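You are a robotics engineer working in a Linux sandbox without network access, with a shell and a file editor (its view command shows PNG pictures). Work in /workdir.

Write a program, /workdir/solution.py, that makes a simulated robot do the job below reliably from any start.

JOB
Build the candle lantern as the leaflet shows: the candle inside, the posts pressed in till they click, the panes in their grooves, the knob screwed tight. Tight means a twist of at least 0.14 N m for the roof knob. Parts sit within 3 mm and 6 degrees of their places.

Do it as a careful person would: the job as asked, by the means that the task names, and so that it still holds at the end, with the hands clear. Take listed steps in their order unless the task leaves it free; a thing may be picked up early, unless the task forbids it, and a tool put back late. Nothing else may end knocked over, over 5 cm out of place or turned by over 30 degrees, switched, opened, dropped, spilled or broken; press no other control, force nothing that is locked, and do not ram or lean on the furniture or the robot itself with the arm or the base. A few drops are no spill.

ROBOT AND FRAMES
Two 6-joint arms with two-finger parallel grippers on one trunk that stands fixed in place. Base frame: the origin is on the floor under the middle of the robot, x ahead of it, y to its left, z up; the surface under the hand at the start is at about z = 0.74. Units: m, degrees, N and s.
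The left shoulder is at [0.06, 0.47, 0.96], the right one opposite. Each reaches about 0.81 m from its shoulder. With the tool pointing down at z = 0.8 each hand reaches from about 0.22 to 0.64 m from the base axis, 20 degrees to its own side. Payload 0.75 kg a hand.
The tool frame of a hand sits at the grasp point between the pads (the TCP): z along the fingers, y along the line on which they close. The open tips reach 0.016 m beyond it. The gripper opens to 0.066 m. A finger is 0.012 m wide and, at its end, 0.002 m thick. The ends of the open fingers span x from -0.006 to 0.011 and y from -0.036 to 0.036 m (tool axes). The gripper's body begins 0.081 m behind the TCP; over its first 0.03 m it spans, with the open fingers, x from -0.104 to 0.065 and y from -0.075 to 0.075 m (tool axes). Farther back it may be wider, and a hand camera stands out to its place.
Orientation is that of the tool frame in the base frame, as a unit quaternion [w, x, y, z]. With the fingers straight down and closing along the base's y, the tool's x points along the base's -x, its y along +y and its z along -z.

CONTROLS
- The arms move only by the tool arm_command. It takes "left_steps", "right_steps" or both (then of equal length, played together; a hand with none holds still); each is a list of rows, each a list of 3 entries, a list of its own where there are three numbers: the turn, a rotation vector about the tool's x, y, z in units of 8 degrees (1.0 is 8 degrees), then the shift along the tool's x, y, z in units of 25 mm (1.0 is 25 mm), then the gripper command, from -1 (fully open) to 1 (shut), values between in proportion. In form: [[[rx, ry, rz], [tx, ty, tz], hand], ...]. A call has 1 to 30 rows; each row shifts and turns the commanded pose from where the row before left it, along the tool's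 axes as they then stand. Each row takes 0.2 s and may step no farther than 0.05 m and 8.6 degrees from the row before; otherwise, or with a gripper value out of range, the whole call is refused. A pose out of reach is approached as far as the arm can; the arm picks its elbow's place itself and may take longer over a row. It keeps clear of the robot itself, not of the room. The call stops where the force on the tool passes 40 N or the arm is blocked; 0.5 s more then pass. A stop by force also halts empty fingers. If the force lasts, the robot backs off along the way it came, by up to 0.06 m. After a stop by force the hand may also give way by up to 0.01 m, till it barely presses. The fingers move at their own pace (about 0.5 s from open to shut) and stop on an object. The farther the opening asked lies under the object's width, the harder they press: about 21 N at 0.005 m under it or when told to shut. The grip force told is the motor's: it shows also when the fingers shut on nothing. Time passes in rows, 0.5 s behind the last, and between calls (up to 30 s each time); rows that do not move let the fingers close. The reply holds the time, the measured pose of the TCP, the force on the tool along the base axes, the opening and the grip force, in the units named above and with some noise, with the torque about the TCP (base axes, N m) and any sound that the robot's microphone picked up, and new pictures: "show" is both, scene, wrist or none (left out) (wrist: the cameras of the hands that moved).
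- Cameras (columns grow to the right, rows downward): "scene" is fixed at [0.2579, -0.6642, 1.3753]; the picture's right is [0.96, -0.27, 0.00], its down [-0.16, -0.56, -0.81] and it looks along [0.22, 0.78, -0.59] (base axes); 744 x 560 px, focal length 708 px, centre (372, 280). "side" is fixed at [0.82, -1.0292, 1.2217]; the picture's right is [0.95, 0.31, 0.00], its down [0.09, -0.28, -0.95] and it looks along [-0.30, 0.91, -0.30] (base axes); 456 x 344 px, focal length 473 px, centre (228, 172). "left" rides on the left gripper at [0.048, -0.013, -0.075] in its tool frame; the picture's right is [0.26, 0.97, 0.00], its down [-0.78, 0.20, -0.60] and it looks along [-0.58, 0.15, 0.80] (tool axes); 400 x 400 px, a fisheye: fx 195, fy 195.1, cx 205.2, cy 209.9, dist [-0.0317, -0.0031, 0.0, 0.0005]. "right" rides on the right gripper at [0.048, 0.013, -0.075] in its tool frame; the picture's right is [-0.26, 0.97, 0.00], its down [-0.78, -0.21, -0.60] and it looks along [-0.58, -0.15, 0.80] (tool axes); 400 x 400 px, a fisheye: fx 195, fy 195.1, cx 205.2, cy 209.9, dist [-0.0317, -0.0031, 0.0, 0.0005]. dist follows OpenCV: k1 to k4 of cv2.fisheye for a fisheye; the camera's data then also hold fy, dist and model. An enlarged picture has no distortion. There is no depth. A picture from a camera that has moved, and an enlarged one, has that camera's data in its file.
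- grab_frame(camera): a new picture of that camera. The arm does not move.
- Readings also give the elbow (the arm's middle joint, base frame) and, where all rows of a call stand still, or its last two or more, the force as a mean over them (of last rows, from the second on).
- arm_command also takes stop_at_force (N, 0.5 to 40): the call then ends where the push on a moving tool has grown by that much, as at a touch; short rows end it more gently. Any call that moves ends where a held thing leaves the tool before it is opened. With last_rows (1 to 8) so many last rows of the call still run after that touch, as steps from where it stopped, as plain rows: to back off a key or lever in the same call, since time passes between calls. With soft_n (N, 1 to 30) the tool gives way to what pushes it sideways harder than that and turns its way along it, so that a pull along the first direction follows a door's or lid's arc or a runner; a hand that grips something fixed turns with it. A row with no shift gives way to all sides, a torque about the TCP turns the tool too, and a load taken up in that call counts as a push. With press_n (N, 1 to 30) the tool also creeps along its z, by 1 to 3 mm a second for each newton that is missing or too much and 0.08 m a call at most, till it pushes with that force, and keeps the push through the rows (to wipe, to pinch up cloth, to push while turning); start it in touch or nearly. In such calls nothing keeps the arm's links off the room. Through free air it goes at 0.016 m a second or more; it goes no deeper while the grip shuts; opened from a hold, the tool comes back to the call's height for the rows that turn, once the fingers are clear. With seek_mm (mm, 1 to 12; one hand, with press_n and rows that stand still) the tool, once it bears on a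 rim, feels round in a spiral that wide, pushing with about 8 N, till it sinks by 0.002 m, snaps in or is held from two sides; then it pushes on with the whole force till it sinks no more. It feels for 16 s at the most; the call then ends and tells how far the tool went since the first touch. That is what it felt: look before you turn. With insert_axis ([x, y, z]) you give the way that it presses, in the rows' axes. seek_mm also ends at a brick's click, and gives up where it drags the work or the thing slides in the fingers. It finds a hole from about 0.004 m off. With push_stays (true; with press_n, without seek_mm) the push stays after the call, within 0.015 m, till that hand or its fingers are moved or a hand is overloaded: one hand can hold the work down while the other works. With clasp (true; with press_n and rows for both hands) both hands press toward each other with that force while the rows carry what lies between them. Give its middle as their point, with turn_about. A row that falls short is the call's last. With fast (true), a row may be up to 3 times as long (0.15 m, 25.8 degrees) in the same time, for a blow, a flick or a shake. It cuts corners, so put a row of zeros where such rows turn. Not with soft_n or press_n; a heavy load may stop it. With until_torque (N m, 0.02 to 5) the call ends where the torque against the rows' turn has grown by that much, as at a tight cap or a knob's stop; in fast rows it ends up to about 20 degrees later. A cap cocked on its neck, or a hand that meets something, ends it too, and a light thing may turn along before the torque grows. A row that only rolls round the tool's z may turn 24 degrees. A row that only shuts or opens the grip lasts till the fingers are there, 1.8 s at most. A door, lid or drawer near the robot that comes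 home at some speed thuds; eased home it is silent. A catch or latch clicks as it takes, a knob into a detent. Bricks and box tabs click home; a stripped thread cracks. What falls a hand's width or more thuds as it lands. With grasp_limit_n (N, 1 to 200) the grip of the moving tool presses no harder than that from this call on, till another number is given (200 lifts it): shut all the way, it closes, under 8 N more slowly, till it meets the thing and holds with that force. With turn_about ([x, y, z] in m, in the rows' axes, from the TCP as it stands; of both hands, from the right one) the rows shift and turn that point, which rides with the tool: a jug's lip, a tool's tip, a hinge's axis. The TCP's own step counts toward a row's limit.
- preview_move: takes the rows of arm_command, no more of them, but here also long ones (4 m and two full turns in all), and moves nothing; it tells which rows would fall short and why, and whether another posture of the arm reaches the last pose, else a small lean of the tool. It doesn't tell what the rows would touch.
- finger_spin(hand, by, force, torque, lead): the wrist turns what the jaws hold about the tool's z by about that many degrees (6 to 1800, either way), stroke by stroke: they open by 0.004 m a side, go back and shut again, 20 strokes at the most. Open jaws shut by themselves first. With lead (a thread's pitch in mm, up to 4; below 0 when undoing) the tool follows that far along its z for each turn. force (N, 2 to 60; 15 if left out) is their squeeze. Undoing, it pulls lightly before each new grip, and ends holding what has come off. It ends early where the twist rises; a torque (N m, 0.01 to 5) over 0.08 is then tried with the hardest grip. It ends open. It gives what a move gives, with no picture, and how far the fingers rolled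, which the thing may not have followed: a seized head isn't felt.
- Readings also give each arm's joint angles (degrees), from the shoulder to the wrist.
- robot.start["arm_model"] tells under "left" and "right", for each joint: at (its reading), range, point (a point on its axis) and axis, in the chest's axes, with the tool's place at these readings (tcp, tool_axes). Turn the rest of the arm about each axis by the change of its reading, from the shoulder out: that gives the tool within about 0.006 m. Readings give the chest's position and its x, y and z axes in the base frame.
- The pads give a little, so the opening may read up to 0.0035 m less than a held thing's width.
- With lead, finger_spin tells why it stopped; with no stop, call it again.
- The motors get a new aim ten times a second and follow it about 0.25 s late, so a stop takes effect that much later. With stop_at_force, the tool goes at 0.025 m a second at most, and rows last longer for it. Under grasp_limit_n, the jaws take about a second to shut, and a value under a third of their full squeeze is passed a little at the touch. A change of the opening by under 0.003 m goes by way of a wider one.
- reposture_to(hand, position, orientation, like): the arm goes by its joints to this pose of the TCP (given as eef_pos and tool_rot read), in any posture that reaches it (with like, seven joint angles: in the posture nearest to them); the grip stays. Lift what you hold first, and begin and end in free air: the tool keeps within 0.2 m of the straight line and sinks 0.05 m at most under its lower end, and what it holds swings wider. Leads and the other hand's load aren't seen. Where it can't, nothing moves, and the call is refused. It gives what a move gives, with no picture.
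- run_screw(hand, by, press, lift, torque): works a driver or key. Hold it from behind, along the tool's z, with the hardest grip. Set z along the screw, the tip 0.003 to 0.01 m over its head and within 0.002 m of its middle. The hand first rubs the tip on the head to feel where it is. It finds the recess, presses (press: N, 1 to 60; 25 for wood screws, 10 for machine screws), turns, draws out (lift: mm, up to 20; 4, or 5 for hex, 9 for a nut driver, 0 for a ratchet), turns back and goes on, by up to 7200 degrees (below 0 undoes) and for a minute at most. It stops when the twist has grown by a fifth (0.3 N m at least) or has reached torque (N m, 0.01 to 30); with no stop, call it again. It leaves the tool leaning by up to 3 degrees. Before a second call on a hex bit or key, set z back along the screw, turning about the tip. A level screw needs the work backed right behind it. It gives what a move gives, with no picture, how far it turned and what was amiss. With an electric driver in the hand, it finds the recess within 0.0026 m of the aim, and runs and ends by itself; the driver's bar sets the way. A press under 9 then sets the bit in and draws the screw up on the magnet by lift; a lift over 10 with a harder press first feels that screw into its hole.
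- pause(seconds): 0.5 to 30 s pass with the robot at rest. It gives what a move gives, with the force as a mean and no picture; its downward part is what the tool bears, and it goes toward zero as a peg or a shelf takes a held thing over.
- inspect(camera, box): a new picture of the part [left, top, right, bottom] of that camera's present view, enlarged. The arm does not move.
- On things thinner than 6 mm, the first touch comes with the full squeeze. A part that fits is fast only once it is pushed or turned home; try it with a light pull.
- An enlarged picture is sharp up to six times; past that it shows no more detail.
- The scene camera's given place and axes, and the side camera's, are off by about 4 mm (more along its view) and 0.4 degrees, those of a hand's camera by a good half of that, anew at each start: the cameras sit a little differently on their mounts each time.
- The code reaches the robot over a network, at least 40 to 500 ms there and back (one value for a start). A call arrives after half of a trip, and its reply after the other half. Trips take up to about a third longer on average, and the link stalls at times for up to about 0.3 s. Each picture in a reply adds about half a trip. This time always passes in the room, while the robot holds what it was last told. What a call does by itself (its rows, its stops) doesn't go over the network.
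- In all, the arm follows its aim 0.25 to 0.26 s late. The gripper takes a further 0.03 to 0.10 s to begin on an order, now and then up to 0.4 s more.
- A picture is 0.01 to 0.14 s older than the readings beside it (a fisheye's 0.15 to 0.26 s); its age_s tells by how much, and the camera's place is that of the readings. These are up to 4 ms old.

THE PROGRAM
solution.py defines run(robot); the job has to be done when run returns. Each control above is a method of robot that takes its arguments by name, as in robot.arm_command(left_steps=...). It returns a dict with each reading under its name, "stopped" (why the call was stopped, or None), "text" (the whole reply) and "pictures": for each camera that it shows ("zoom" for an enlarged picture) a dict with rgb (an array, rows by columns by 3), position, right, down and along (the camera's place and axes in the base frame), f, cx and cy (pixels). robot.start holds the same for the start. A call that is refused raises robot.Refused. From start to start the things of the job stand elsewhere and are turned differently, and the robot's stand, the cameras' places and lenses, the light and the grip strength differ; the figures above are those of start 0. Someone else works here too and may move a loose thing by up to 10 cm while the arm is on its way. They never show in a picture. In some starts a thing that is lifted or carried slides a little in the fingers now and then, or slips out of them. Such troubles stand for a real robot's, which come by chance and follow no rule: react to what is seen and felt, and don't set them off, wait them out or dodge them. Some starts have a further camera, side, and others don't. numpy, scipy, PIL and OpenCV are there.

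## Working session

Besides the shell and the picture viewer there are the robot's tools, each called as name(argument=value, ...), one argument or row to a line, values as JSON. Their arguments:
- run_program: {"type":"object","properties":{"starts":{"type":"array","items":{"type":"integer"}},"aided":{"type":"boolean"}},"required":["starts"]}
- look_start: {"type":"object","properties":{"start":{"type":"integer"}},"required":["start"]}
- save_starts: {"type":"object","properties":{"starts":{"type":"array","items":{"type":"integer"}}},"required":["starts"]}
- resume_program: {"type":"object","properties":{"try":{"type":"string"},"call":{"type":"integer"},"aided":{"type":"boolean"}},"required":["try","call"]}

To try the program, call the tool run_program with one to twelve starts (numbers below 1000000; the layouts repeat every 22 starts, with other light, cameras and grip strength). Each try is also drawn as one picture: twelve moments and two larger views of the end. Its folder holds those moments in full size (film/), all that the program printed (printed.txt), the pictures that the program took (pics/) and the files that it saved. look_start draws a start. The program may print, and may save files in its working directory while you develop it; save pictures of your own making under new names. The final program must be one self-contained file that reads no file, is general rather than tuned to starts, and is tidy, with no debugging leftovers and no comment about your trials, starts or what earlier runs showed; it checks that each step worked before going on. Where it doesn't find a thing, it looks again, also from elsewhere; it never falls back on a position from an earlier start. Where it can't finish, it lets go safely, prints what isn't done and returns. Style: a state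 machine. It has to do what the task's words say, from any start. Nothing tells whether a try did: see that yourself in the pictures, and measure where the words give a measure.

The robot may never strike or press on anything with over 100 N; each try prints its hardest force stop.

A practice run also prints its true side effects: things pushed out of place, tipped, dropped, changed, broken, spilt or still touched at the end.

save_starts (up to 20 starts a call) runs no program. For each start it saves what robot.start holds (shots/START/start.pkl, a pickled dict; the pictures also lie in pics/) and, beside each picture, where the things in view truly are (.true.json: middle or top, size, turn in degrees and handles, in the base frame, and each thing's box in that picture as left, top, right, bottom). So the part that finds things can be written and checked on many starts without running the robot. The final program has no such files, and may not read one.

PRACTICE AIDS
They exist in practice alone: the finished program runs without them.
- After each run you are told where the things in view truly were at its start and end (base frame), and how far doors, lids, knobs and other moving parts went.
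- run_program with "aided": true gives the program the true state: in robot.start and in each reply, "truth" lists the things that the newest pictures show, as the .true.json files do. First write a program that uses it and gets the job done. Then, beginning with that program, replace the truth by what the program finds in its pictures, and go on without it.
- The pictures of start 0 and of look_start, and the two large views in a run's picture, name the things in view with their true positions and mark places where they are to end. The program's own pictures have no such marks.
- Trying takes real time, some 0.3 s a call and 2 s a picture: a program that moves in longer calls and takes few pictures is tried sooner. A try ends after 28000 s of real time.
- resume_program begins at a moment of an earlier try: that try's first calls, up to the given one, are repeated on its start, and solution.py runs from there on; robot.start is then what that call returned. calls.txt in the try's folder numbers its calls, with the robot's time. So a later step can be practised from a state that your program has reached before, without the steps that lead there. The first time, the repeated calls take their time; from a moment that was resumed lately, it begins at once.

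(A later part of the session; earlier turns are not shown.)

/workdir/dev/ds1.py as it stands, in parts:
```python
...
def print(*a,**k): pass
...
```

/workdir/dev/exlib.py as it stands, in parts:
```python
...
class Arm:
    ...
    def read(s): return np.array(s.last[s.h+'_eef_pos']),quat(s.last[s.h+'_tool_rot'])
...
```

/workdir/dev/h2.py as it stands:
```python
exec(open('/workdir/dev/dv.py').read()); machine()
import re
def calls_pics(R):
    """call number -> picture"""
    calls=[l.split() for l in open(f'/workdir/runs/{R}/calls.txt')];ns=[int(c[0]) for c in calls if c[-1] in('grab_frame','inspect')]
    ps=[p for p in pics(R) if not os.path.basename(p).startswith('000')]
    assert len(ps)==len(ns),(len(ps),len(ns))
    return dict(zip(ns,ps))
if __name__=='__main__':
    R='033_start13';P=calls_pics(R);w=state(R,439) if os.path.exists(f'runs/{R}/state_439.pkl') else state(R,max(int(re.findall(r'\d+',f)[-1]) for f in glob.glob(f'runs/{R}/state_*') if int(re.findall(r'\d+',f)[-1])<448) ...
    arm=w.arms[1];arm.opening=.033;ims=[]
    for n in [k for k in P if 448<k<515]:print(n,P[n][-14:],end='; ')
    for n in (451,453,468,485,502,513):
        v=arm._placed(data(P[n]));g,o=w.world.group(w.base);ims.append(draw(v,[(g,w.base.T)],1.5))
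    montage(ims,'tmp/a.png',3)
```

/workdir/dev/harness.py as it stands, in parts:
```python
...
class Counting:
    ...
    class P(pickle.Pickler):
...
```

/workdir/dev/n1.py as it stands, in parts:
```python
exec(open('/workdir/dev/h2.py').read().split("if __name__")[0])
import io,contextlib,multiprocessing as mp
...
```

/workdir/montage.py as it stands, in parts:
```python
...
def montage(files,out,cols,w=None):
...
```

run_program(
  starts=[245,255,256,257,258,259,260,261,262,263,264,265],
)

```text
start 245: the program ran to its end; ended at 1225 s after 601 calls; force stops 0; side effects: none; picture: runs/050_start245/film.png
truly, at the start (base frame, m): lantern base middle [0.49, 0.087, 0.752], turned -96.0 degrees; candle socket middle [0.306, 0.026, 0.748], turned -148.0 degrees; red pillar candle middle [0.324, -0.076, 0.771], turned 53.0 degrees; amber glass pane middle [0.48, 0.233, 0.796], turned -82.0 degrees; amber glass pane middle [0.522, 0.238, 0.796], turned -82.0 degrees; amber glass pane middle [0.562, 0.243, 0.796], turned -82.0 degrees; amber glass pane middle [0.599, 0.248, 0.796], turned -82.0 degrees; top frame middle [0.445, -0.108, 0.746], turned -105.0 degrees; lantern roof middle [0.593, -0.096, 0.772], turned -86.0 degrees; lantern post middle [0.31, 0.228, 0.809], turned -99.0 degrees; lantern post middle [0.301, 0.169, 0.809], turned -99.0 degrees; lantern post middle [0.37, 0.219, 0.809], turned -99.0 degrees; lantern post middle [0.36, 0.16, 0.809], turned -99.0 degrees; roof knob middle [0.598, 0.023, 0.751], turned -2.0 degrees; post rack middle [0.335, 0.194, 0.75], turned -99.0 degrees; pane rack middle [0.541, 0.241, 0.752], turned -82.0 degrees
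truly, at the end (base frame, m): lantern base middle [0.352, 0.051, 0.752], turned -97.0 degrees; candle socket middle [0.352, 0.052, 0.768], turned -144.0 degrees; red pillar candle middle [0.352, 0.052, 0.794], turned 66.0 degrees; amber glass pane middle [0.346, 0.008, 0.814], turned -7.0 degrees; amber glass pane middle [0.395, 0.047, 0.814], turned -97.0 degrees; amber glass pane middle [0.309, 0.056, 0.814], turned -97.0 degrees; amber glass pane middle [0.357, 0.095, 0.814], turned -7.0 degrees; top frame middle [0.351, 0.052, 0.872], turned -97.0 degrees; lantern roof middle [0.35, 0.052, 0.903], turned -97.0 degrees; lantern post middle [0.39, 0.002, 0.814], turned 173.0 degrees; lantern post middle [0.303, 0.013, 0.814], turned 173.0 degrees; lantern post middle [0.401, 0.089, 0.814], turned -97.0 degrees; lantern post middle [0.314, 0.101, 0.814], turned 173.0 degrees; roof knob middle [0.35, 0.052, 0.938], turned 73.0 degrees; blue t-shirt middle [0.528, -0.75, 0.742], its own corners (two of the hem, then the upper outer ends) [[0.297, -0.917, 0.742], [0.297, -0.584, 0.742], [0.643, -0.498, 0.743], [0.643, -1.002, 0.743]], the middle of its top edge [0.731, -0.75, 0.742], 100% lying open; post rack middle [0.332, 0.197, 0.75], turned -99.0 degrees
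retry: frame 1
END filled 13 calls 601 t 1224.8 cpu 109

start 255: the program ran to its end; ended at 1107 s after 567 calls; force stops 0; side effects: none; picture: runs/050_start255/film.png
truly, at the start (base frame, m): lantern base middle [0.526, 0.1, 0.752], turned 8.0 degrees; candle socket middle [0.289, -0.032, 0.748], turned -90.0 degrees; red pillar candle middle [0.299, -0.135, 0.771], turned -65.0 degrees; amber glass pane middle [0.436, 0.263, 0.796], turned -86.0 degrees; amber glass pane middle [0.479, 0.266, 0.796], turned -86.0 degrees; amber glass pane middle [0.519, 0.269, 0.796], turned -86.0 degrees; amber glass pane middle [0.556, 0.272, 0.796], turned -86.0 degrees; top frame middle [0.401, -0.107, 0.746], turned -93.0 degrees; lantern roof middle [0.574, -0.124, 0.772], turned -79.0 degrees; lantern post middle [0.303, 0.257, 0.809], turned -90.0 degrees; lantern post middle [0.304, 0.197, 0.809], turned -90.0 degrees; lantern post middle [0.363, 0.257, 0.809], turned -90.0 degrees; lantern post middle [0.364, 0.197, 0.809], turned -90.0 degrees; roof knob middle [0.405, 0.093, 0.751], turned 65.0 degrees; pane rack middle [0.498, 0.268, 0.752], turned -86.0 degrees; post rack middle [0.333, 0.227, 0.75], turned -90.0 degrees
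truly, at the end (base frame, m): lantern base middle [0.393, 0.076, 0.752], turned 9.0 degrees; candle socket middle [0.393, 0.076, 0.768], turned -50.0 degrees; red pillar candle middle [0.393, 0.076, 0.794], turned -121.0 degrees; amber glass pane middle [0.4, 0.032, 0.814], turned 9.0 degrees; amber glass pane middle [0.437, 0.082, 0.814], turned -81.0 degrees; amber glass pane middle [0.349, 0.07, 0.814], turned -81.0 degrees; amber glass pane middle [0.387, 0.119, 0.814], turned 9.0 degrees; top frame middle [0.393, 0.076, 0.872], turned -172.0 degrees; lantern roof middle [0.393, 0.076, 0.903], turned 7.0 degrees; lantern post middle [0.443, 0.039, 0.814], turned -171.0 degrees; lantern post middle [0.356, 0.026, 0.814], turned -81.0 degrees; lantern post middle [0.43, 0.126, 0.814], turned -171.0 degrees; lantern post middle [0.343, 0.113, 0.814], turned -171.0 degrees; roof knob middle [0.393, 0.076, 0.938], turned 166.0 degrees; blue t-shirt middle [0.478, -0.75, 0.742], its own corners (two of the hem, then the upper outer ends) [[0.247, -0.917, 0.742], [0.247, -0.584, 0.742], [0.593, -0.498, 0.743], [0.593, -1.002, 0.743]], the middle of its top edge [0.681, -0.75, 0.742], 100% lying open; post rack middle [0.332, 0.228, 0.75], turned -89.0 degrees
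END filled 13 calls 567 t 1107.3 cpu 95

start 256: the program ran to its end; ended at 1531 s after 643 calls; force stops 0; side effects: none; picture: runs/050_start256/film.png
truly, at the start (base frame, m): lantern base middle [0.484, 0.031, 0.752], turned -77.0 degrees; candle socket middle [0.296, -0.21, 0.748], turned -68.0 degrees; red pillar candle middle [0.326, 0.07, 0.771], turned -125.0 degrees; amber glass pane middle [0.527, 0.183, 0.796], turned -78.0 degrees; amber glass pane middle [0.569, 0.192, 0.796], turned -78.0 degrees; amber glass pane middle [0.608, 0.2, 0.796], turned -78.0 degrees; amber glass pane middle [0.644, 0.208, 0.796], turned -78.0 degrees; top frame middle [0.439, -0.159, 0.746], turned -96.0 degrees; lantern roof middle [0.601, -0.168, 0.772], turned 175.0 degrees; lantern post middle [0.342, 0.221, 0.809], turned -54.0 degrees; lantern post middle [0.377, 0.172, 0.809], turned -54.0 degrees; lantern post middle [0.39, 0.256, 0.809], turned -54.0 degrees; lantern post middle [0.425, 0.207, 0.809], turned -54.0 degrees; roof knob middle [0.662, 0.094, 0.751], turned -39.0 degrees; post rack middle [0.384, 0.214, 0.75], turned -54.0 degrees; pane rack middle [0.587, 0.196, 0.752], turned -78.0 degrees
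truly, at the end (base frame, m): lantern base middle [0.35, 0.041, 0.752], turned -105.0 degrees; candle socket middle [0.35, 0.04, 0.768], turned -141.0 degrees; red pillar candle middle [0.35, 0.04, 0.794], turned -113.0 degrees; amber glass pane middle [0.393, 0.029, 0.814], turned -105.0 degrees; amber glass pane middle [0.338, -0.001, 0.814], turned -15.0 degrees; amber glass pane middle [0.362, 0.084, 0.814], turned -15.0 degrees; amber glass pane middle [0.308, 0.053, 0.814], turned -105.0 degrees; top frame middle [0.35, 0.041, 0.872], turned -105.0 degrees; lantern roof middle [0.349, 0.041, 0.903], turned 165.0 degrees; lantern post middle [0.381, -0.013, 0.814], turned -15.0 degrees; lantern post middle [0.404, 0.072, 0.814], turned -16.0 degrees; lantern post middle [0.32, 0.095, 0.814], turned -16.0 degrees; roof knob middle [0.349, 0.041, 0.938], turned 15.0 degrees; post rack middle [0.379, 0.219, 0.75], turned -55.0 degrees; blue t-shirt middle [0.528, -0.8, 0.742], its own corners (two of the hem, then the upper outer ends) [[0.297, -0.967, 0.742], [0.297, -0.634, 0.742], [0.643, -0.548, 0.743], [0.643, -1.052, 0.743]], the middle of its top edge [0.731, -0.8, 0.742], 100% lying open; folded blue t-shirt middle [0.462, -0.395, 0.771], turned -89.0 degrees
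fetch: the candle is not where it was
retry: post 1
END filled 13 calls 643 t 1530.5 cpu 135

start 257: the program ran to its end; ended at 1366 s after 648 calls; force stops 0; side effects: none; picture: runs/050_start257/film.png
truly, at the start (base frame, m): lantern base middle [0.487, 0.008, 0.752], turned -6.0 degrees; candle socket middle [0.359, -0.126, 0.748], turned 61.0 degrees; red pillar candle middle [0.353, 0.025, 0.771], turned -36.0 degrees; amber glass pane middle [0.545, 0.164, 0.796], turned -96.0 degrees; amber glass pane middle [0.587, 0.159, 0.796], turned -96.0 degrees; amber glass pane middle [0.627, 0.155, 0.796], turned -96.0 degrees; amber glass pane middle [0.664, 0.151, 0.796], turned -96.0 degrees; top frame middle [0.48, -0.166, 0.746], turned -81.0 degrees; lantern roof middle [0.657, -0.184, 0.772], turned -160.0 degrees; lantern post middle [0.412, 0.232, 0.809], turned -80.0 degrees; lantern post middle [0.423, 0.173, 0.809], turned -80.0 degrees; lantern post middle [0.471, 0.242, 0.809], turned -80.0 degrees; lantern post middle [0.482, 0.183, 0.809], turned -80.0 degrees; roof knob middle [0.342, 0.121, 0.751], turned 146.0 degrees; post rack middle [0.447, 0.208, 0.75], turned -80.0 degrees; pane rack middle [0.606, 0.157, 0.752], turned -96.0 degrees
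truly, at the end (base frame, m): lantern base middle [0.373, 0.061, 0.752], turned -7.0 degrees; candle socket middle [0.374, 0.06, 0.768], turned 129.0 degrees; red pillar candle middle [0.373, 0.06, 0.794], turned -37.0 degrees; amber glass pane middle [0.368, 0.017, 0.814], turned -7.0 degrees; amber glass pane middle [0.417, 0.055, 0.814], turned -97.0 degrees; amber glass pane middle [0.33, 0.065, 0.814], turned -97.0 degrees; amber glass pane middle [0.379, 0.104, 0.814], turned -6.0 degrees; top frame middle [0.373, 0.06, 0.872], turned -7.0 degrees; lantern roof middle [0.372, 0.06, 0.903], turned -97.0 degrees; lantern post middle [0.412, 0.012, 0.814], turned 173.0 degrees; lantern post middle [0.324, 0.022, 0.814], turned -97.0 degrees; lantern post middle [0.422, 0.099, 0.814], turned -97.0 degrees; lantern post middle [0.335, 0.109, 0.814], turned 174.0 degrees; roof knob middle [0.372, 0.06, 0.938], turned 150.0 degrees; post rack middle [0.406, 0.21, 0.75], turned -85.0 degrees; blue t-shirt middle [0.578, -0.8, 0.742], its own corners (two of the hem, then the upper outer ends) [[0.347, -0.967, 0.742], [0.347, -0.634, 0.742], [0.693, -0.548, 0.743], [0.693, -1.052, 0.743]], the middle of its top edge [0.781, -0.8, 0.742], 100% lying open
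align: the left arm stopped in row 6 (left hand): the held thing left the tool
carry: the left arm stopped in row 9 (left hand): the held thing left the tool
END filled 13 calls 648 t 1365.7 cpu 143

start 258: the program ran to its end; ended at 1252 s after 642 calls; force stops 0; side effects: none; picture: runs/050_start258/film.png
truly, at the start (base frame, m): lantern base middle [0.559, 0.032, 0.752], turned -40.0 degrees; candle socket middle [0.355, -0.005, 0.748], turned -70.0 degrees; red pillar candle middle [0.335, -0.24, 0.771], turned -7.0 degrees; amber glass pane middle [0.47, 0.221, 0.796], turned -87.0 degrees; amber glass pane middle [0.512, 0.223, 0.796], turned -87.0 degrees; amber glass pane middle [0.552, 0.225, 0.796], turned -87.0 degrees; amber glass pane middle [0.59, 0.227, 0.796], turned -87.0 degrees; top frame middle [0.458, -0.154, 0.746], turned 103.0 degrees; lantern roof middle [0.597, -0.14, 0.772], turned -90.0 degrees; lantern post middle [0.343, 0.167, 0.809], turned -125.0 degrees; lantern post middle [0.308, 0.117, 0.809], turned -125.0 degrees; lantern post middle [0.392, 0.132, 0.809], turned -125.0 degrees; lantern post middle [0.357, 0.083, 0.809], turned -125.0 degrees; roof knob middle [0.68, 0.317, 0.751], turned 0.0 degrees; post rack middle [0.35, 0.125, 0.75], turned -125.0 degrees; pane rack middle [0.531, 0.224, 0.752], turned -87.0 degrees
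truly, at the end (base frame, m): lantern base middle [0.298, -0.012, 0.752], turned -86.0 degrees; candle socket middle [0.299, -0.012, 0.768], turned -16.0 degrees; red pillar candle middle [0.298, -0.011, 0.794], turned 17.0 degrees; amber glass pane middle [0.342, -0.01, 0.814], turned -86.0 degrees; amber glass pane middle [0.255, -0.015, 0.814], turned -86.0 degrees; amber glass pane middle [0.295, 0.031, 0.814], turned 4.0 degrees; amber glass pane middle [0.302, -0.056, 0.814], turned 4.0 degrees; top frame middle [0.298, -0.012, 0.872], turned -176.0 degrees; lantern roof middle [0.298, -0.012, 0.903], turned -87.0 degrees; lantern post middle [0.345, -0.053, 0.814], turned -176.0 degrees; lantern post middle [0.258, -0.059, 0.814], turned -176.0 degrees; lantern post middle [0.339, 0.035, 0.814], turned -176.0 degrees; lantern post middle [0.251, 0.028, 0.814], turned -175.0 degrees; roof knob middle [0.298, -0.012, 0.938], turned 152.0 degrees; post rack middle [0.349, 0.157, 0.75], turned -118.0 degrees; pane rack middle [0.531, 0.224, 0.752], turned -87.0 degrees
fetch: the socket is not where it was
END filled 13 calls 642 t 1251.6 cpu 115

start 259: the program ran to its end; ended at 1203 s after 549 calls; force stops 0; side effects: none; picture: runs/050_start259/film.png
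truly, at the start (base frame, m): lantern base middle [0.447, 0.016, 0.752], turned -98.0 degrees; candle socket middle [0.315, 0.024, 0.748], turned -34.0 degrees; red pillar candle middle [0.3, -0.053, 0.771], turned -44.0 degrees; amber glass pane middle [0.516, 0.21, 0.796], turned -65.0 degrees; amber glass pane middle [0.554, 0.228, 0.796], turned -65.0 degrees; amber glass pane middle [0.591, 0.245, 0.796], turned -65.0 degrees; amber glass pane middle [0.624, 0.26, 0.796], turned -65.0 degrees; top frame middle [0.35, -0.185, 0.746], turned 112.0 degrees; lantern roof middle [0.515, -0.178, 0.772], turned -100.0 degrees; lantern post middle [0.316, 0.253, 0.809], turned -84.0 degrees; lantern post middle [0.323, 0.193, 0.809], turned -84.0 degrees; lantern post middle [0.376, 0.259, 0.809], turned -84.0 degrees; lantern post middle [0.382, 0.2, 0.809], turned -84.0 degrees; roof knob middle [0.614, 0.107, 0.751], turned 46.0 degrees; post rack middle [0.349, 0.226, 0.75], turned -84.0 degrees; pane rack middle [0.571, 0.236, 0.752], turned -65.0 degrees
truly, at the end (base frame, m): lantern base middle [0.41, 0.092, 0.752], turned -71.0 degrees; candle socket middle [0.41, 0.091, 0.768], turned -16.0 degrees; red pillar candle middle [0.411, 0.09, 0.794], turned -30.0 degrees; amber glass pane middle [0.424, 0.05, 0.814], turned 19.0 degrees; amber glass pane middle [0.452, 0.106, 0.814], turned -71.0 degrees; amber glass pane middle [0.369, 0.077, 0.814], turned -71.0 degrees; amber glass pane middle [0.395, 0.133, 0.814], turned 19.0 degrees; top frame middle [0.41, 0.092, 0.872], turned 109.0 degrees; lantern roof middle [0.41, 0.092, 0.903], turned 18.0 degrees; lantern post middle [0.466, 0.064, 0.814], turned -161.0 degrees; lantern post middle [0.437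, 0.148, 0.814], turned -71.0 degrees; lantern post middle [0.383, 0.036, 0.814], turned -161.0 degrees; lantern post middle [0.354, 0.119, 0.814], turned -161.0 degrees; roof knob middle [0.41, 0.092, 0.938], turned -128.0 degrees; post rack middle [0.348, 0.227, 0.75], turned -84.0 degrees; blue t-shirt middle [0.528, -0.8, 0.742], its own corners (two of the hem, then the upper outer ends) [[0.297, -0.967, 0.742], [0.297, -0.634, 0.742], [0.643, -0.548, 0.743], [0.643, -1.052, 0.743]], the middle of its top edge [0.731, -0.8, 0.742], 100% lying open
END filled 13 calls 549 t 1203.1 cpu 92

start 260: the program ran to its end; ended at 1279 s after 606 calls; force stops 0; side effects: none; picture: runs/050_start260/film.png
truly, at the start (base frame, m): lantern base middle [0.495, 0.023, 0.752], turned 111.0 degrees; candle socket middle [0.309, 0.053, 0.748], turned -160.0 degrees; red pillar candle middle [0.302, -0.157, 0.771], turned -30.0 degrees; amber glass pane middle [0.502, 0.27, 0.796], turned -119.0 degrees; amber glass pane middle [0.539, 0.25, 0.796], turned -119.0 degrees; amber glass pane middle [0.574, 0.23, 0.796], turned -119.0 degrees; amber glass pane middle [0.607, 0.212, 0.796], turned -119.0 degrees; top frame middle [0.425, -0.145, 0.746], turned -79.0 degrees; lantern roof middle [0.584, -0.148, 0.772], turned 92.0 degrees; lantern post middle [0.326, 0.271, 0.809], turned -91.0 degrees; lantern post middle [0.325, 0.211, 0.809], turned -91.0 degrees; lantern post middle [0.386, 0.27, 0.809], turned -91.0 degrees; lantern post middle [0.385, 0.21, 0.809], turned -91.0 degrees; roof knob middle [0.287, -0.014, 0.751], turned 74.0 degrees; post rack middle [0.355, 0.241, 0.75], turned -91.0 degrees; pane rack middle [0.556, 0.241,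 0.752], turned -119.0 degrees
truly, at the end (base frame, m): lantern base middle [0.411, 0.085, 0.752], turned 101.0 degrees; candle socket middle [0.411, 0.085, 0.768], turned -163.0 degrees; red pillar candle middle [0.412, 0.085, 0.794], turned -94.0 degrees; amber glass pane middle [0.419, 0.042, 0.814], turned -169.0 degrees; amber glass pane middle [0.455, 0.093, 0.814], turned 101.0 degrees; amber glass pane middle [0.368, 0.076, 0.814], turned 101.0 degrees; amber glass pane middle [0.403, 0.127, 0.814], turned -169.0 degrees; top frame middle [0.41, 0.085, 0.872], turned -169.0 degrees; lantern roof middle [0.41, 0.086, 0.903], turned 102.0 degrees; lantern post middle [0.463, 0.05, 0.814], turned -169.0 degrees; lantern post middle [0.376, 0.033, 0.814], turned -169.0 degrees; lantern post middle [0.446, 0.136, 0.814], turned -169.0 degrees; lantern post middle [0.359, 0.119, 0.814], turned -169.0 degrees; roof knob middle [0.41, 0.086, 0.938], turned -166.0 degrees; post rack middle [0.353, 0.242, 0.75], turned -91.0 degrees; blue t-shirt middle [0.528, -0.8, 0.742], its own corners (two of the hem, then the upper outer ends) [[0.297, -0.967, 0.742], [0.297, -0.634, 0.742], [0.643, -0.548, 0.743], [0.643, -1.052, 0.743]], the middle of its top edge [0.731, -0.8, 0.742], 100% lying open
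drag: the base is not where it was
retry: post 1
END filled 13 calls 606 t 1279.1 cpu 117

start 261: the program ran to its end; ended at 1110 s after 598 calls; force stops 0; side effects: none; picture: runs/050_start261/film.png
truly, at the start (base frame, m): lantern base middle [0.528, 0.041, 0.752], turned 94.0 degrees; candle socket middle [0.341, -0.195, 0.748], turned 142.0 degrees; red pillar candle middle [0.573, -0.237, 0.771], turned 85.0 degrees; amber glass pane middle [0.482, 0.213, 0.796], turned -66.0 degrees; amber glass pane middle [0.521, 0.23, 0.796], turned -66.0 degrees; amber glass pane middle [0.558, 0.246, 0.796], turned -66.0 degrees; amber glass pane middle [0.592, 0.261, 0.796], turned -66.0 degrees; top frame middle [0.452, -0.136, 0.746], turned -86.0 degrees; lantern roof middle [0.592, -0.133, 0.772], turned -86.0 degrees; lantern post middle [0.297, 0.141, 0.809], turned -72.0 degrees; lantern post middle [0.316, 0.084, 0.809], turned -72.0 degrees; lantern post middle [0.355, 0.159, 0.809], turned -72.0 degrees; lantern post middle [0.373, 0.102, 0.809], turned -72.0 degrees; roof knob middle [0.308, 0.004, 0.751], turned -161.0 degrees; pane rack middle [0.538, 0.237, 0.752], turned -66.0 degrees; post rack middle [0.335, 0.121, 0.75], turned -72.0 degrees
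truly, at the end (base frame, m): lantern base middle [0.321, -0.004, 0.752], turned 91.0 degrees; candle socket middle [0.321, -0.004, 0.768], turned 141.0 degrees; red pillar candle middle [0.321, -0.004, 0.794], turned 112.0 degrees; amber glass pane middle [0.322, -0.048, 0.814], turned 1.0 degrees; amber glass pane middle [0.365, -0.003, 0.814], turned -89.0 degrees; amber glass pane middle [0.277, -0.005, 0.814], turned -89.0 degrees; amber glass pane middle [0.32, 0.04, 0.814], turned 1.0 degrees; top frame middle [0.321, -0.005, 0.872], turned 1.0 degrees; lantern roof middle [0.322, -0.005, 0.903], turned -90.0 degrees; lantern post middle [0.366, -0.047, 0.814], turned -89.0 degrees; lantern post middle [0.364, 0.041, 0.814], turned -88.0 degrees; lantern post middle [0.278, -0.049, 0.814], turned -88.0 degrees; lantern post middle [0.276, 0.039, 0.814], turned -89.0 degrees; roof knob middle [0.322, -0.005, 0.938], turned 55.0 degrees; blue t-shirt middle [0.528, -0.8, 0.742], its own corners (two of the hem, then the upper outer ends) [[0.297, -0.967, 0.742], [0.297, -0.634, 0.742], [0.643, -0.548, 0.743], [0.643, -1.052, 0.743]], the middle of its top edge [0.731, -0.8, 0.742], 100% lying open; post rack middle [0.331, 0.158, 0.75], turned -75.0 degrees
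retry: post 1
END filled 13 calls 598 t 1110.1 cpu 99

start 262: the program ran to its end; ended at 1334 s after 650 calls; force stops 0; side effects: none; picture: runs/050_start262/film.png
truly, at the start (base frame, m): lantern base middle [0.497, 0.022, 0.752], turned 105.0 degrees; candle socket middle [0.346, -0.041, 0.748], turned 33.0 degrees; red pillar candle middle [0.356, 0.037, 0.771], turned 129.0 degrees; amber glass pane middle [0.488, 0.193, 0.796], turned -82.0 degrees; amber glass pane middle [0.531, 0.199, 0.796], turned -82.0 degrees; amber glass pane middle [0.57, 0.205, 0.796], turned -82.0 degrees; amber glass pane middle [0.607, 0.21, 0.796], turned -82.0 degrees; top frame middle [0.409, -0.184, 0.746], turned 35.0 degrees; lantern roof middle [0.587, -0.158, 0.772], turned -48.0 degrees; lantern post middle [0.323, 0.203, 0.809], turned -93.0 degrees; lantern post middle [0.32, 0.143, 0.809], turned -93.0 degrees; lantern post middle [0.383, 0.201, 0.809], turned -93.0 degrees; lantern post middle [0.38, 0.141, 0.809], turned -93.0 degrees; roof knob middle [0.614, 0.0, 0.751], turned 70.0 degrees; post rack middle [0.352, 0.172, 0.75], turned -93.0 degrees; pane rack middle [0.549, 0.201, 0.752], turned -82.0 degrees
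truly, at the end (base frame, m): lantern base middle [0.34, 0.013, 0.752], turned 86.0 degrees; candle socket middle [0.34, 0.013, 0.768], turned 17.0 degrees; red pillar candle middle [0.34, 0.013, 0.794], turned 36.0 degrees; amber glass pane middle [0.337, -0.031, 0.814], turned -4.0 degrees; amber glass pane middle [0.384, 0.011, 0.814], turned -94.0 degrees; amber glass pane middle [0.296, 0.017, 0.814], turned -94.0 degrees; amber glass pane middle [0.343, 0.057, 0.814], turned -4.0 degrees; top frame middle [0.34, 0.014, 0.872], turned 85.0 degrees; lantern roof middle [0.34, 0.014, 0.903], turned -6.0 degrees; lantern post middle [0.381, -0.034, 0.814], turned 176.0 degrees; lantern post middle [0.293, -0.027, 0.814], turned 176.0 degrees; lantern post middle [0.387, 0.054, 0.814], turned -94.0 degrees; lantern post middle [0.299, 0.06, 0.814], turned 176.0 degrees; roof knob middle [0.34, 0.014, 0.938], turned 146.0 degrees; blue t-shirt middle [0.528, -0.8, 0.742], its own corners (two of the hem, then the upper outer ends) [[0.297, -0.967, 0.742], [0.297, -0.634, 0.742], [0.643, -0.548, 0.743], [0.643, -1.052, 0.743]], the middle of its top edge [0.731, -0.8, 0.742], 100% lying open; post rack middle [0.351, 0.173, 0.75], turned -93.0 degrees
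drag: the base did not follow
fetch: the hand does not get to the pane
END filled 13 calls 650 t 1333.8 cpu 113

start 263: the program ran to its end; ended at 1275 s after 647 calls; force stops 0; side effects: none; picture: runs/050_start263/film.png
truly, at the start (base frame, m): lantern base middle [0.633, -0.086, 0.752], turned 166.0 degrees; candle socket middle [0.424, 0.13, 0.748], turned 162.0 degrees; red pillar candle middle [0.332, 0.039, 0.771], turned 107.0 degrees; amber glass pane middle [0.529, 0.279, 0.796], turned -98.0 degrees; amber glass pane middle [0.571, 0.273, 0.796], turned -98.0 degrees; amber glass pane middle [0.611, 0.268, 0.796], turned -98.0 degrees; amber glass pane middle [0.647, 0.262, 0.796], turned -98.0 degrees; top frame middle [0.455, -0.114, 0.746], turned -9.0 degrees; lantern roof middle [0.58, 0.095, 0.772], turned -111.0 degrees; lantern post middle [0.402, 0.312, 0.809], turned -116.0 degrees; lantern post middle [0.375, 0.258, 0.809], turned -116.0 degrees; lantern post middle [0.456, 0.285, 0.809], turned -116.0 degrees; lantern post middle [0.429, 0.231, 0.809], turned -116.0 degrees; roof knob middle [0.704, 0.235, 0.751], turned -3.0 degrees; post rack middle [0.416, 0.271, 0.75], turned -116.0 degrees; pane rack middle [0.589, 0.271, 0.752], turned -98.0 degrees
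truly, at the end (base frame, m): lantern base middle [0.396, 0.046, 0.752], turned 163.0 degrees; candle socket middle [0.396, 0.046, 0.768], turned -89.0 degrees; red pillar candle middle [0.396, 0.046, 0.794], turned 115.0 degrees; amber glass pane middle [0.438, 0.033, 0.814], turned -107.0 degrees; amber glass pane middle [0.384, 0.004, 0.814], turned -16.0 degrees; amber glass pane middle [0.353, 0.06, 0.814], turned -106.0 degrees; top frame middle [0.395, 0.047, 0.872], turned -107.0 degrees; lantern roof middle [0.395, 0.048, 0.903], turned -106.0 degrees; lantern post middle [0.425, -0.008, 0.814], turned -107.0 degrees; lantern post middle [0.45, 0.076, 0.814], turned -106.0 degrees; lantern post middle [0.341, 0.017, 0.814], turned -106.0 degrees; lantern post middle [0.366, 0.101, 0.814], turned -106.0 degrees; roof knob middle [0.395, 0.048, 0.938], turned 64.0 degrees; post rack middle [0.411, 0.275, 0.75], turned -116.0 degrees; blue t-shirt middle [0.579, -0.75, 0.742], its own corners (two of the hem, then the upper outer ends) [[0.347, -0.916, 0.742], [0.347, -0.583, 0.742], [0.693, -0.497, 0.743], [0.693, -1.002, 0.743]], the middle of its top edge [0.781, -0.75, 0.742], 100% lying open; pane rack middle [0.567, 0.285, 0.752], turned -88.0 degrees
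drag: the base did not follow
END filled 13 calls 647 t 1275.2 cpu 104

start 264: the program ran to its end; ended at 806 s after 335 calls; force stops 0; side effects: none; picture: runs/050_start264/film.png
truly, at the start (base frame, m): lantern base middle [0.436, 0.013, 0.752], turned -84.0 degrees; candle socket middle [0.302, -0.066, 0.748], turned 42.0 degrees; red pillar candle middle [0.311, 0.079, 0.771], turned 78.0 degrees; amber glass pane middle [0.499, 0.182, 0.796], turned -95.0 degrees; amber glass pane middle [0.542, 0.178, 0.796], turned -95.0 degrees; amber glass pane middle [0.582, 0.174, 0.796], turned -95.0 degrees; amber glass pane middle [0.619, 0.171, 0.796], turned -95.0 degrees; top frame middle [0.432, -0.177, 0.746], turned 41.0 degrees; lantern roof middle [0.618, -0.126, 0.772], turned -75.0 degrees; lantern post middle [0.308, 0.251, 0.809], turned -101.0 degrees; lantern post middle [0.296, 0.192, 0.809], turned -101.0 degrees; lantern post middle [0.366, 0.24, 0.809], turned -101.0 degrees; lantern post middle [0.355, 0.181, 0.809], turned -101.0 degrees; roof knob middle [0.561, 0.072, 0.751], turned -149.0 degrees; post rack middle [0.331, 0.216, 0.75], turned -101.0 degrees; pane rack middle [0.56, 0.176, 0.752], turned -95.0 degrees
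truly, at the end (base frame, m): lantern base middle [0.373, 0.053, 0.752], turned -98.0 degrees; candle socket middle [0.373, 0.054, 0.768], turned 119.0 degrees; red pillar candle middle [0.373, 0.053, 0.794], turned 97.0 degrees; amber glass pane middle [0.499, 0.182, 0.796], turned -95.0 degrees; amber glass pane middle [0.542, 0.178, 0.796], turned -95.0 degrees; amber glass pane middle [0.582, 0.174, 0.796], turned -95.0 degrees; amber glass pane middle [0.619, 0.171, 0.796], turned -95.0 degrees; top frame middle [0.432, -0.177, 0.746], turned 41.0 degrees; lantern roof middle [0.618, -0.126, 0.772], turned -75.0 degrees; lantern post middle [0.411, 0.004, 0.814], turned -8.0 degrees; lantern post middle [0.32, 0.184, 0.813], turned -102.0 degrees; lantern post middle [0.366, 0.24, 0.809], turned -102.0 degrees; lantern post middle [0.36, 0.18, 0.81], turned -102.0 degrees; roof knob middle [0.561, 0.072, 0.751], turned -149.0 degrees; post rack middle [0.33, 0.217, 0.75], turned -102.0 degrees; blue t-shirt middle [0.528, -0.8, 0.742], its own corners (two of the hem, then the upper outer ends) [[0.297, -0.967, 0.742], [0.297, -0.634, 0.742], [0.643, -0.548, 0.743], [0.643, -1.052, 0.743]], the middle of its top edge [0.731, -0.8, 0.742], 100% lying open
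align: the post rack is not where it was
align: the post rack is not where it was
align: the post rack is not where it was
not done: post, post, post, pane, pane, pane, pane, frame, roof, knob
END filled 3 calls 335 t 805.9 cpu 107

start 265: the program ran to its end; ended at 1205 s after 596 calls; force stops 0; side effects: none; picture: runs/050_start265/film.png
truly, at the start (base frame, m): lantern base middle [0.493, 0.012, 0.752], turned -91.0 degrees; candle socket middle [0.364, -0.02, 0.748], turned -167.0 degrees; red pillar candle middle [0.356, -0.191, 0.771], turned 20.0 degrees; amber glass pane middle [0.48, 0.235, 0.796], turned -71.0 degrees; amber glass pane middle [0.521, 0.249, 0.796], turned -71.0 degrees; amber glass pane middle [0.559, 0.262, 0.796], turned -71.0 degrees; amber glass pane middle [0.594, 0.274, 0.796], turned -71.0 degrees; top frame middle [0.461, -0.156, 0.746], turned 84.0 degrees; lantern roof middle [0.597, -0.14, 0.772], turned -90.0 degrees; lantern post middle [0.308, 0.21, 0.809], turned -81.0 degrees; lantern post middle [0.318, 0.151, 0.809], turned -81.0 degrees; lantern post middle [0.368, 0.219, 0.809], turned -81.0 degrees; lantern post middle [0.377, 0.16, 0.809], turned -81.0 degrees; roof knob middle [0.65, -0.037, 0.751], turned -57.0 degrees; post rack middle [0.343, 0.185, 0.75], turned -81.0 degrees; pane rack middle [0.538, 0.255, 0.752], turned -71.0 degrees
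truly, at the end (base frame, m): lantern base middle [0.338, 0.033, 0.752], turned -90.0 degrees; candle socket middle [0.339, 0.034, 0.768], turned -161.0 degrees; red pillar candle middle [0.339, 0.034, 0.794], turned -12.0 degrees; amber glass pane middle [0.339, -0.011, 0.814], turned 0.0 degrees; amber glass pane middle [0.382, 0.034, 0.814], turned -90.0 degrees; amber glass pane middle [0.294, 0.033, 0.814], turned -90.0 degrees; amber glass pane middle [0.339, 0.076, 0.814], turned 0.0 degrees; top frame middle [0.339, 0.034, 0.872], turned 90.0 degrees; lantern roof middle [0.339, 0.034, 0.903], turned -91.0 degrees; lantern post middle [0.383, -0.011, 0.814], turned -89.0 degrees; lantern post middle [0.382, 0.077, 0.814], turned -89.0 degrees; lantern post middle [0.295, -0.011, 0.814], turned -90.0 degrees; lantern post middle [0.294, 0.077, 0.814], turned -90.0 degrees; roof knob middle [0.339, 0.034, 0.938], turned 61.0 degrees; post rack middle [0.339, 0.188, 0.75], turned -81.0 degrees; blue t-shirt middle [0.528, -0.8, 0.742], its own corners (two of the hem, then the upper outer ends) [[0.297, -0.967, 0.742], [0.297, -0.634, 0.742], [0.643, -0.548, 0.743], [0.643, -1.052, 0.743]], the middle of its top edge [0.731, -0.8, 0.742], 100% lying open
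END filled 13 calls 596 t 1204.8 cpu 99
```

```bash
cd /workdir && grep -v "settle\|haul\|review" runs/050_start264/log.txt | sed -n '/plan post/,$p' | cut -c1-170 | head -220
```

```text
  plan post seat 0.87 left [303.4 252.3 834.0] yaw -100.8 lean [-1.9 -9.8] -> [407.1 5.4 838.0] yaw -7.6 lean [ 9.9 -1.3]
  track post rack 0.93 0.67 781 [-0.04  0.1   0.26] [-0.04  0.01  0.01]
  other base 0.61 207
  other frame 0.63 108
  other pane rack 0.51 284
  pinch post miss [-0.2 -0.1  1.2] opening 17.0
  hold 0.9 0.68 229 [-0.46  0.5  -0.15] [ 0.89  0.18 -0.05] 17.0
-- carry #139 t=376.5
-- align #141 t=389.9
  track base 0.98 0.67 420 [0.21 0.14 0.24] [-0.04 -0.01  0.05]
  hold 0.89 0.76 230 [0.28 0.13 0.23] [0.77 0.01 0.06] 17.0
  track base 0.95 0.66 389 [-0.06 -0.09  0.31] [-0.05  0.01 -0.12]
  hold 0.91 0.73 230 [ 0.12 -0.21  0.25] [ 0.9   0.11 -0.02] 17.0
  aligned 0.39 [ 0.03 -0.27  0.38] off [ 0.06 -0.22 17.62] [-0.2  -0.04  0.07]
-- insert #150 t=400.1
  lower 3.0 push None: [-0.12 -0.08  3.41] [ 0.11  0.11 -0.01] [ 2.  -4.2 -1.9] 17.0
   #152 arm_command: heard: snap
  lower 0.0 push 14: [-0.88  0.17 -0.69] [ 0.11  0.11 -0.01] [-3.9  4.6 17. ] 17.0
-- release #152 t=405.9
  track base 0.96 0.66 388 [ 0.12 -0.08  0.01] [-0.01  0.02  0.04]
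  seated 0.93 197 [-1.65 -0.3  -1.5 ] [-0.07  0.35 -0.86] match 0.6
== state 156 decide t=411.8 cpu=83
-- fetch #156 t=411.8
  plan post seat 0.99 left [292.0 193.0 834.0] yaw 0.0 lean [0. 0.] -> [320.4 17.0 838.0] yaw 0.0 lean [0. 0.]
  track post rack 0.97 0.7 521 [ 0.17  1.11 -0.13] [ 0.01 -0.01 -0.11]
  other base 0.77 116
  other frame 0.58 111
  other pane rack 0.52 217
  pinch post miss [0.6 0.3 0.6] opening 16.9
  hold 0.9 0.71 202 [-1.3  -0.25 -0.57] [-0.42  0.33 -0.11] 16.9
-- carry #166 t=429.0
-- align #168 t=440.4
  track base 0.95 0.71 594 [-0.16 -0.43  0.47] [-0.07  0.06  0.13]
  hold 0.93 0.59 206 [-1.36  0.05 -0.48] [-0.48  0.01 -0.15] 16.9
  track base 0.97 0.71 511 [-0.01  0.17  0.36] [-0.02  0.04 -0.02]
  hold 0.92 0.61 203 [-1.24  0.38 -0.79] [-0.39  0.23 -0.15] 16.9
  aligned 0.33 [ 0.97 -0.13  0.23] off [-0.96  0.01 17.77] [ 0.    0.08 -0.09]
-- insert #179 t=453.9
  lower 3.0 push None: [ 2.06 -4.83 12.25] [-0.85 -0.55 -0.06] [ 0.8 -3.7  7.5] 16.9
  lower 3.0 push 6: [ 2.28 -2.76  8.98] [-0.77 -0.46  0.11] [-0.6  0.2 15.2] 16.9
  lower 0.0 push 14: [ 2.01  2.79 -2.01] [ 0.26 -0.    0.29] [ 1.3  0.2 17.9] 16.9
  lower 0.0 push 20: [-1.86  0.37 -1.73] [0.03 0.06 0.13] [ 0.8 -0.6 10. ] 16.9
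  lower 0.0 push 26: [  0.79  18.94 -19.35] [2.49 1.68 0.88] [-1.   6.7 15.3] 17.1
retry: post 1
-- align #185 t=474.9
  track base 0.84 0.63 542 [ 0.05 -0.17  0.4 ] [-0.05  0.06 -0.08]
  hold 0.22 0.09 237 [ 0.08 -0.59 -0.75] [-0.19  0.52 -0.05] 17.2
   slid? 0.63 0.28 [-8.93 -1.1  13.29] [ -0.03 -24.81  -0.03]
  easiest 1 (np.float64(0.29970609857434755), 0)
  track base 0.74 0.54 406 [-0.04  0.06  0.1 ] [ 0.01  0.02 -0.2 ]
  hold 0.41 0.25 46 [0.2  0.06 0.11] [-0.07  0.77 -0.06] 17.2
   slid? 0.77 0.52 [-0.69 -0.45 -1.16] [ 0.01 -5.21  0.01]
  easiest 1 None
  easiest 12 (np.float64(0.991428494245761), 9)
-- carry #192 t=484.0
-- align #193 t=492.6
  track base 0.89 0.58 28 [-0.4   0.15  0.  ] [-0.   -0.    0.17]
  hold 0.69 0.39 39 [ 0.73 -0.19 -0.45] [ 0.    0.4  -0.13] 17.2
   slid? 0.67 0.53 [-2.97  0.14  9.58] [-0.02 -9.11 -0.01]
  track base 0.75 0.53 36 [ 0.39 -3.79  0.01] [-0.   0.   0.8]
  hold 0.66 0.36 33 [-0.19 -0.5   0.5 ] [-0.03  0.    0.01] 17.2
   slid? 0.71 0.55 [-1.69  0.85  8.11] [-0.   -6.06  0.01]
  easiest 1 (np.float64(0.9907098952994197), 0)
  track base 0.0 0.0 0 [0. 0. 0.] [0. 0. 0.]
align: the base is not where it was
== state 202 recover t=504.1 cpu=89
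   #205 arm_command: left hand out of reach, approached as far as the arm can: row 5 (row 5: joint 5 at its end (1 is at the shoulder); short by 0.011 m and 0.0 degrees)
   #208 arm_command: left hand out of reach, approached as far as the arm can: row 1 (row 1: joint 5 at its end (1 is at the shoulder); short by 0.029 m and 1.0 degrees)
   #211 arm_command: left hand out of reach, approached as far as the arm can: row 1 (row 1: joint 5 at its end (1 is at the shoulder); short by 0.026 m and 1.0 degrees)
   #214 arm_command: left hand out of reach, approached as far as the arm can: row 1 (row 1: joint 5 at its end (1 is at the shoulder); short by 0.017 m and 1.0 degrees)
-- carry #216 t=529.9
-- align #219 t=543.1
  track base 0.0 0.04 20 [-19.29  -6.62   0.  ] [ 0.  0. -9.]
align: the base is not where it was
== state 221 recover t=543.1 cpu=91
   #224 arm_command: left hand out of reach, approached as far as the arm can: row 4 (row 4: joint 5 at its end (1 is at the shoulder); short by 0.02 m and 0.0 degrees)
   #227 arm_command: left hand out of reach, approached as far as the arm can: row 1 (row 1: joint 5 at its end (1 is at the shoulder); short by 0.037 m and 1.0 degrees)
   #231 arm_command: left hand out of reach, approached as far as the arm can: row 1 (row 1: joint 5 at its end (1 is at the shoulder); short by 0.032 m and 1.0 degrees)
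   #234 arm_command: left hand out of reach, approached as far as the arm can: row 1 (row 1: joint 5 at its end (1 is at the shoulder); short by 0.032 m and 1.0 degrees)
-- carry #236 t=573.5
-- align #239 t=586.5
  track base 0.0 0.03 16 [-19.31  -6.58   0.  ] [ 0.  0. -9.]
align: the base is not where it was
== state 241 recover t=586.5 cpu=92
   #244 arm_command: left hand out of reach, approached as far as the arm can: row 4 (row 4: joint 5 at its end (1 is at the shoulder); short by 0.024 m and 0.0 degrees)
   #247 arm_command: left hand out of reach, approached as far as the arm can: row 1 (row 1: joint 5 at its end (1 is at the shoulder); short by 0.034 m and 1.0 degrees)
   #250 arm_command: left hand out of reach, approached as far as the arm can: row 1 (row 1: joint 5 at its end (1 is at the shoulder); short by 0.033 m and 1.0 degrees)
   #253 arm_command: left hand out of reach, approached as far as the arm can: row 1 (row 1: joint 5 at its end (1 is at the shoulder); short by 0.02 m and 1.0 degrees)
-- carry #255 t=610.5
   #257 arm_command: left hand out of reach, approached as far as the arm can: row 1 (row 1: joint 5 at its end (1 is at the shoulder); short by 0.018 m and 1.0 degrees)
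-- align #257 t=619.2
  track post rack 0.34 0.23 51 [-12.07  33.69  -0.02] [ 0.   -0.01  8.67]
align: the post rack is not where it was
== state 259 recover t=619.2 cpu=94
   #261 arm_command: left hand out of reach, approached as far as the arm can: row 1 (row 1: joint 5 at its end (1 is at the shoulder); short by 0.004 m and 1.0 degrees)
-- carry #271 t=646.6
   #273 arm_command: left hand out of reach, approached as far as the arm can: row 19 (row 19: joint 5 at its end (1 is at the shoulder); short by 0.021 m and 3.0 degrees
   #274 arm_command: left hand out of reach, approached as far as the arm can: row 1 (row 1: joint 5 at its end (1 is at the shoulder); short by 0.007 m and 1.0 degrees)
-- align #274 t=658.8
  track post rack 0.55 0.22 32 [13.07 -7.55  0.  ] [ 0.   -0.    1.55]
align: the post rack is not where it was
== state 276 recover t=658.8 cpu=95
   #278 arm_command: left hand out of reach, approached as far as the arm can: row 1 (row 1: joint 5 at its end (1 is at the shoulder); short by 0.008 m and 1.0 degrees)
-- carry #288 t=683.9
   #290 arm_command: left hand out of reach, approached as far as the arm can: row 19 (row 19: joint 5 at its end (1 is at the shoulder); short by 0.009 m and 1.0 degrees
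   #291 arm_command: left hand out of reach, approached as far as the arm can: row 1 (row 1: joint 5 at its end (1 is at the shoulder); short by 0.007 m and 1.0 degrees)
-- align #291 t=697.3
  track post rack 0.79 0.54 57 [ 0.43 30.86 -0.01] [ 0.   -0.    8.81]
  hold 0.47 0.4 15 [-0.34 -0.01  0.93] [ 0.02 -0.03 -0.01] 17.2
   slid? 0.67 0.52 [-0.27 -0.32  1.41] [0.02 4.2  0.  ]
  easiest 1 (np.float64(0.9933821436052226), 0)
  track post rack 0.86 0.49 7 [ 0.42 -4.99 -0.02] [0.   0.   3.62]
align: the post rack is not where it was
== state 299 recover t=713.0 cpu=99
  search post rack 0.73/0.54 [326.3 217.9 740.0] yaw 78.5 lean [-0. -0.]
  find post rack [(0.73, None)]
-- carry #310 t=738.6
   #313 arm_command: left hand out of reach, approached as far as the arm can: row 20 (row 20: joint 5 at its end (1 is at the shoulder); short by 0.007 m and 1.0 degrees
-- align #314 t=764.0
  track post rack 0.44 0.26 16 [ 3.75 -2.66 -0.02] [0.   0.   5.64]
align: the post rack is not where it was
-- give_up #316 t=764.0
  lower 0.0 push 4: [ 0.59  1.42 -1.99] [ 0.09 -0.04 -0.22] [ 0.8 -0.9  2.5] 17.2
  lower -5.0 push 4: [-0.21 -0.88 -5.62] [-0.18  0.13 -0.03] [-1.4  0.9  2.8] 17.2
  lower -10.0 push 4: [  0.39   0.68 -10.8 ] [-0.03  0.03 -0.05] [-0.1 -0.8  2.9] 17.2
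  lower -15.0 push 4: [  0.05  -0.65 -16.84] [-0.28 -0.01 -0.02] [-4.7  4.5  0.6] 17.2
  lower -20.0 push 4: [ -0.18  -1.22 -20.54] [-0.28 -0.04  0.1 ] [ 1.1 -1.   2.3] 17.2
  lower -25.0 push 4: [  1.41   1.42 -26.53] [-0.17 -0.15  0.09] [ 0.9 -1.1  2.4] 17.2
-- clear #330 t=795.4
-- report #335 t=805.9
not done: post, post, post, pane, pane, pane, pane, frame, roof, knob
END filled 3 calls 335 t 805.9 cpu 107
```

View /workdir/runs/050_start264/film.png

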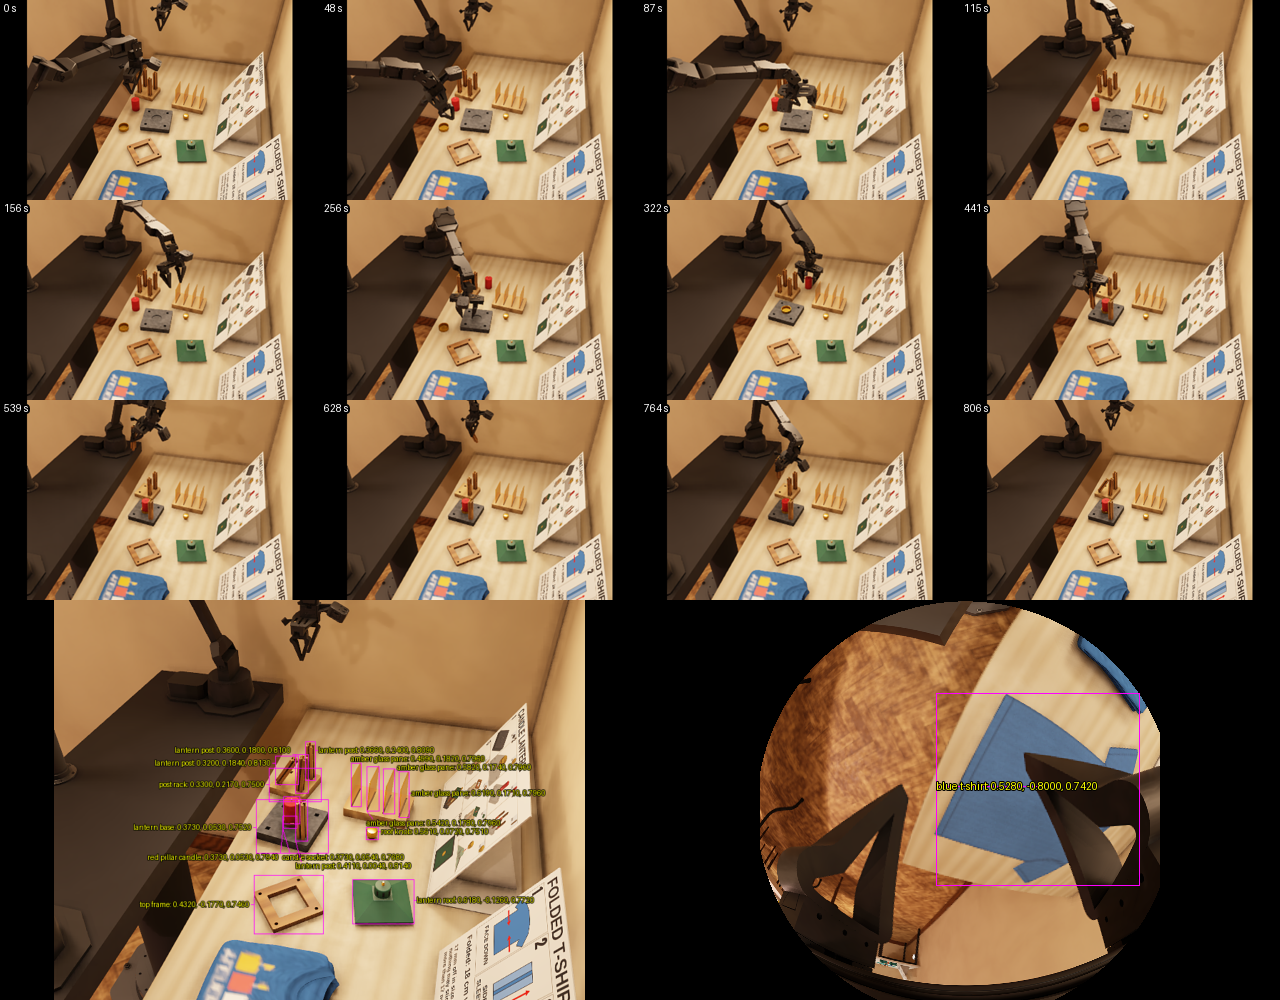

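```bash
cd /workdir && sed -n '/-- align #168/,/-- align #185/p' runs/050_start264/log.txt | cut -c1-200; cat > dev/p1.py <<'EOF'
exec(open('/workdir/dev/h2.py').read().split("if __name__")[0])
R='050_start264';P=calls_pics(R);ims=[]
ns=[n for n in P if 164<n<201];print(ns)
for n in ns[:12]:
    im=cv2.resize(cv2.imread(P[n]),(400,400));cv2.putText(im,str(n),(5,20),0,.7,(255,255,255),2);ims.append(im)
montage(ims,'tmp/a.png',4)
EOF
python3 dev/p1.py
```

```text
-- align #168 t=440.4
  track base 0.95 0.71 594 [-0.16 -0.43  0.47] [-0.07  0.06  0.13]
  hold 0.93 0.59 206 [-1.36  0.05 -0.48] [-0.48  0.01 -0.15] 16.9
  track base 0.97 0.71 511 [-0.01  0.17  0.36] [-0.02  0.04 -0.02]
  hold 0.92 0.61 203 [-1.24  0.38 -0.79] [-0.39  0.23 -0.15] 16.9
    settle 2 [ 1.3 -1.1  0.1] [-61. -39.  58.   1.  69.  39.] [ 0.02  1.48 -0.45  0.07  0.38  0.11] [-1.5  0.5 -1.9]
    settle 3 [-0.3 -1.4 -0.2] [-61. -39.  58.   1.  69.  40.] [ 0.06  1.46 -0.41  0.06  0.42  0.17] [ 1.7 -3.2 -0.1]
    settle 4 [-1.8 -0.1 -0. ] [-61. -39.  58.   1.  68.  39.] [ 0.09  1.44 -0.39  0.1   0.36  0.17] [-0.7  1.7 -2.3]
    settle 5 [-0.2 -1.2  0. ] [-61. -39.  58.   1.  69.  40.] [ 0.12  1.41 -0.34  0.11  0.36  0.21] [-0.7  0.8 -0.1]
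    settle 6 [ 1.  -0.1  0.2] [-61. -39.  58.   1.  69.  39.] [ 0.1   1.41 -0.31  0.08  0.37  0.23] [-3.9  5.9 -1.7]
  aligned 0.33 [ 0.97 -0.13  0.23] off [-0.96  0.01 17.77] [ 0.    0.08 -0.09]
-- insert #179 t=453.9
  lower 3.0 push None: [ 2.06 -4.83 12.25] [-0.85 -0.55 -0.06] [ 0.8 -3.7  7.5] 16.9
  lower 3.0 push 6: [ 2.28 -2.76  8.98] [-0.77 -0.46  0.11] [-0.6  0.2 15.2] 16.9
  lower 0.0 push 14: [ 2.01  2.79 -2.01] [ 0.26 -0.    0.29] [ 1.3  0.2 17.9] 16.9
  lower 0.0 push 20: [-1.86  0.37 -1.73] [0.03 0.06 0.13] [ 0.8 -0.6 10. ] 16.9
  lower 0.0 push 26: [  0.79  18.94 -19.35] [2.49 1.68 0.88] [-1.   6.7 15.3] 17.1
retry: post 1
-- align #185 t=474.9
[165, 166, 169, 170, 172, 173, 186, 187, 191, 192, 194, 195, 197, 198]
```

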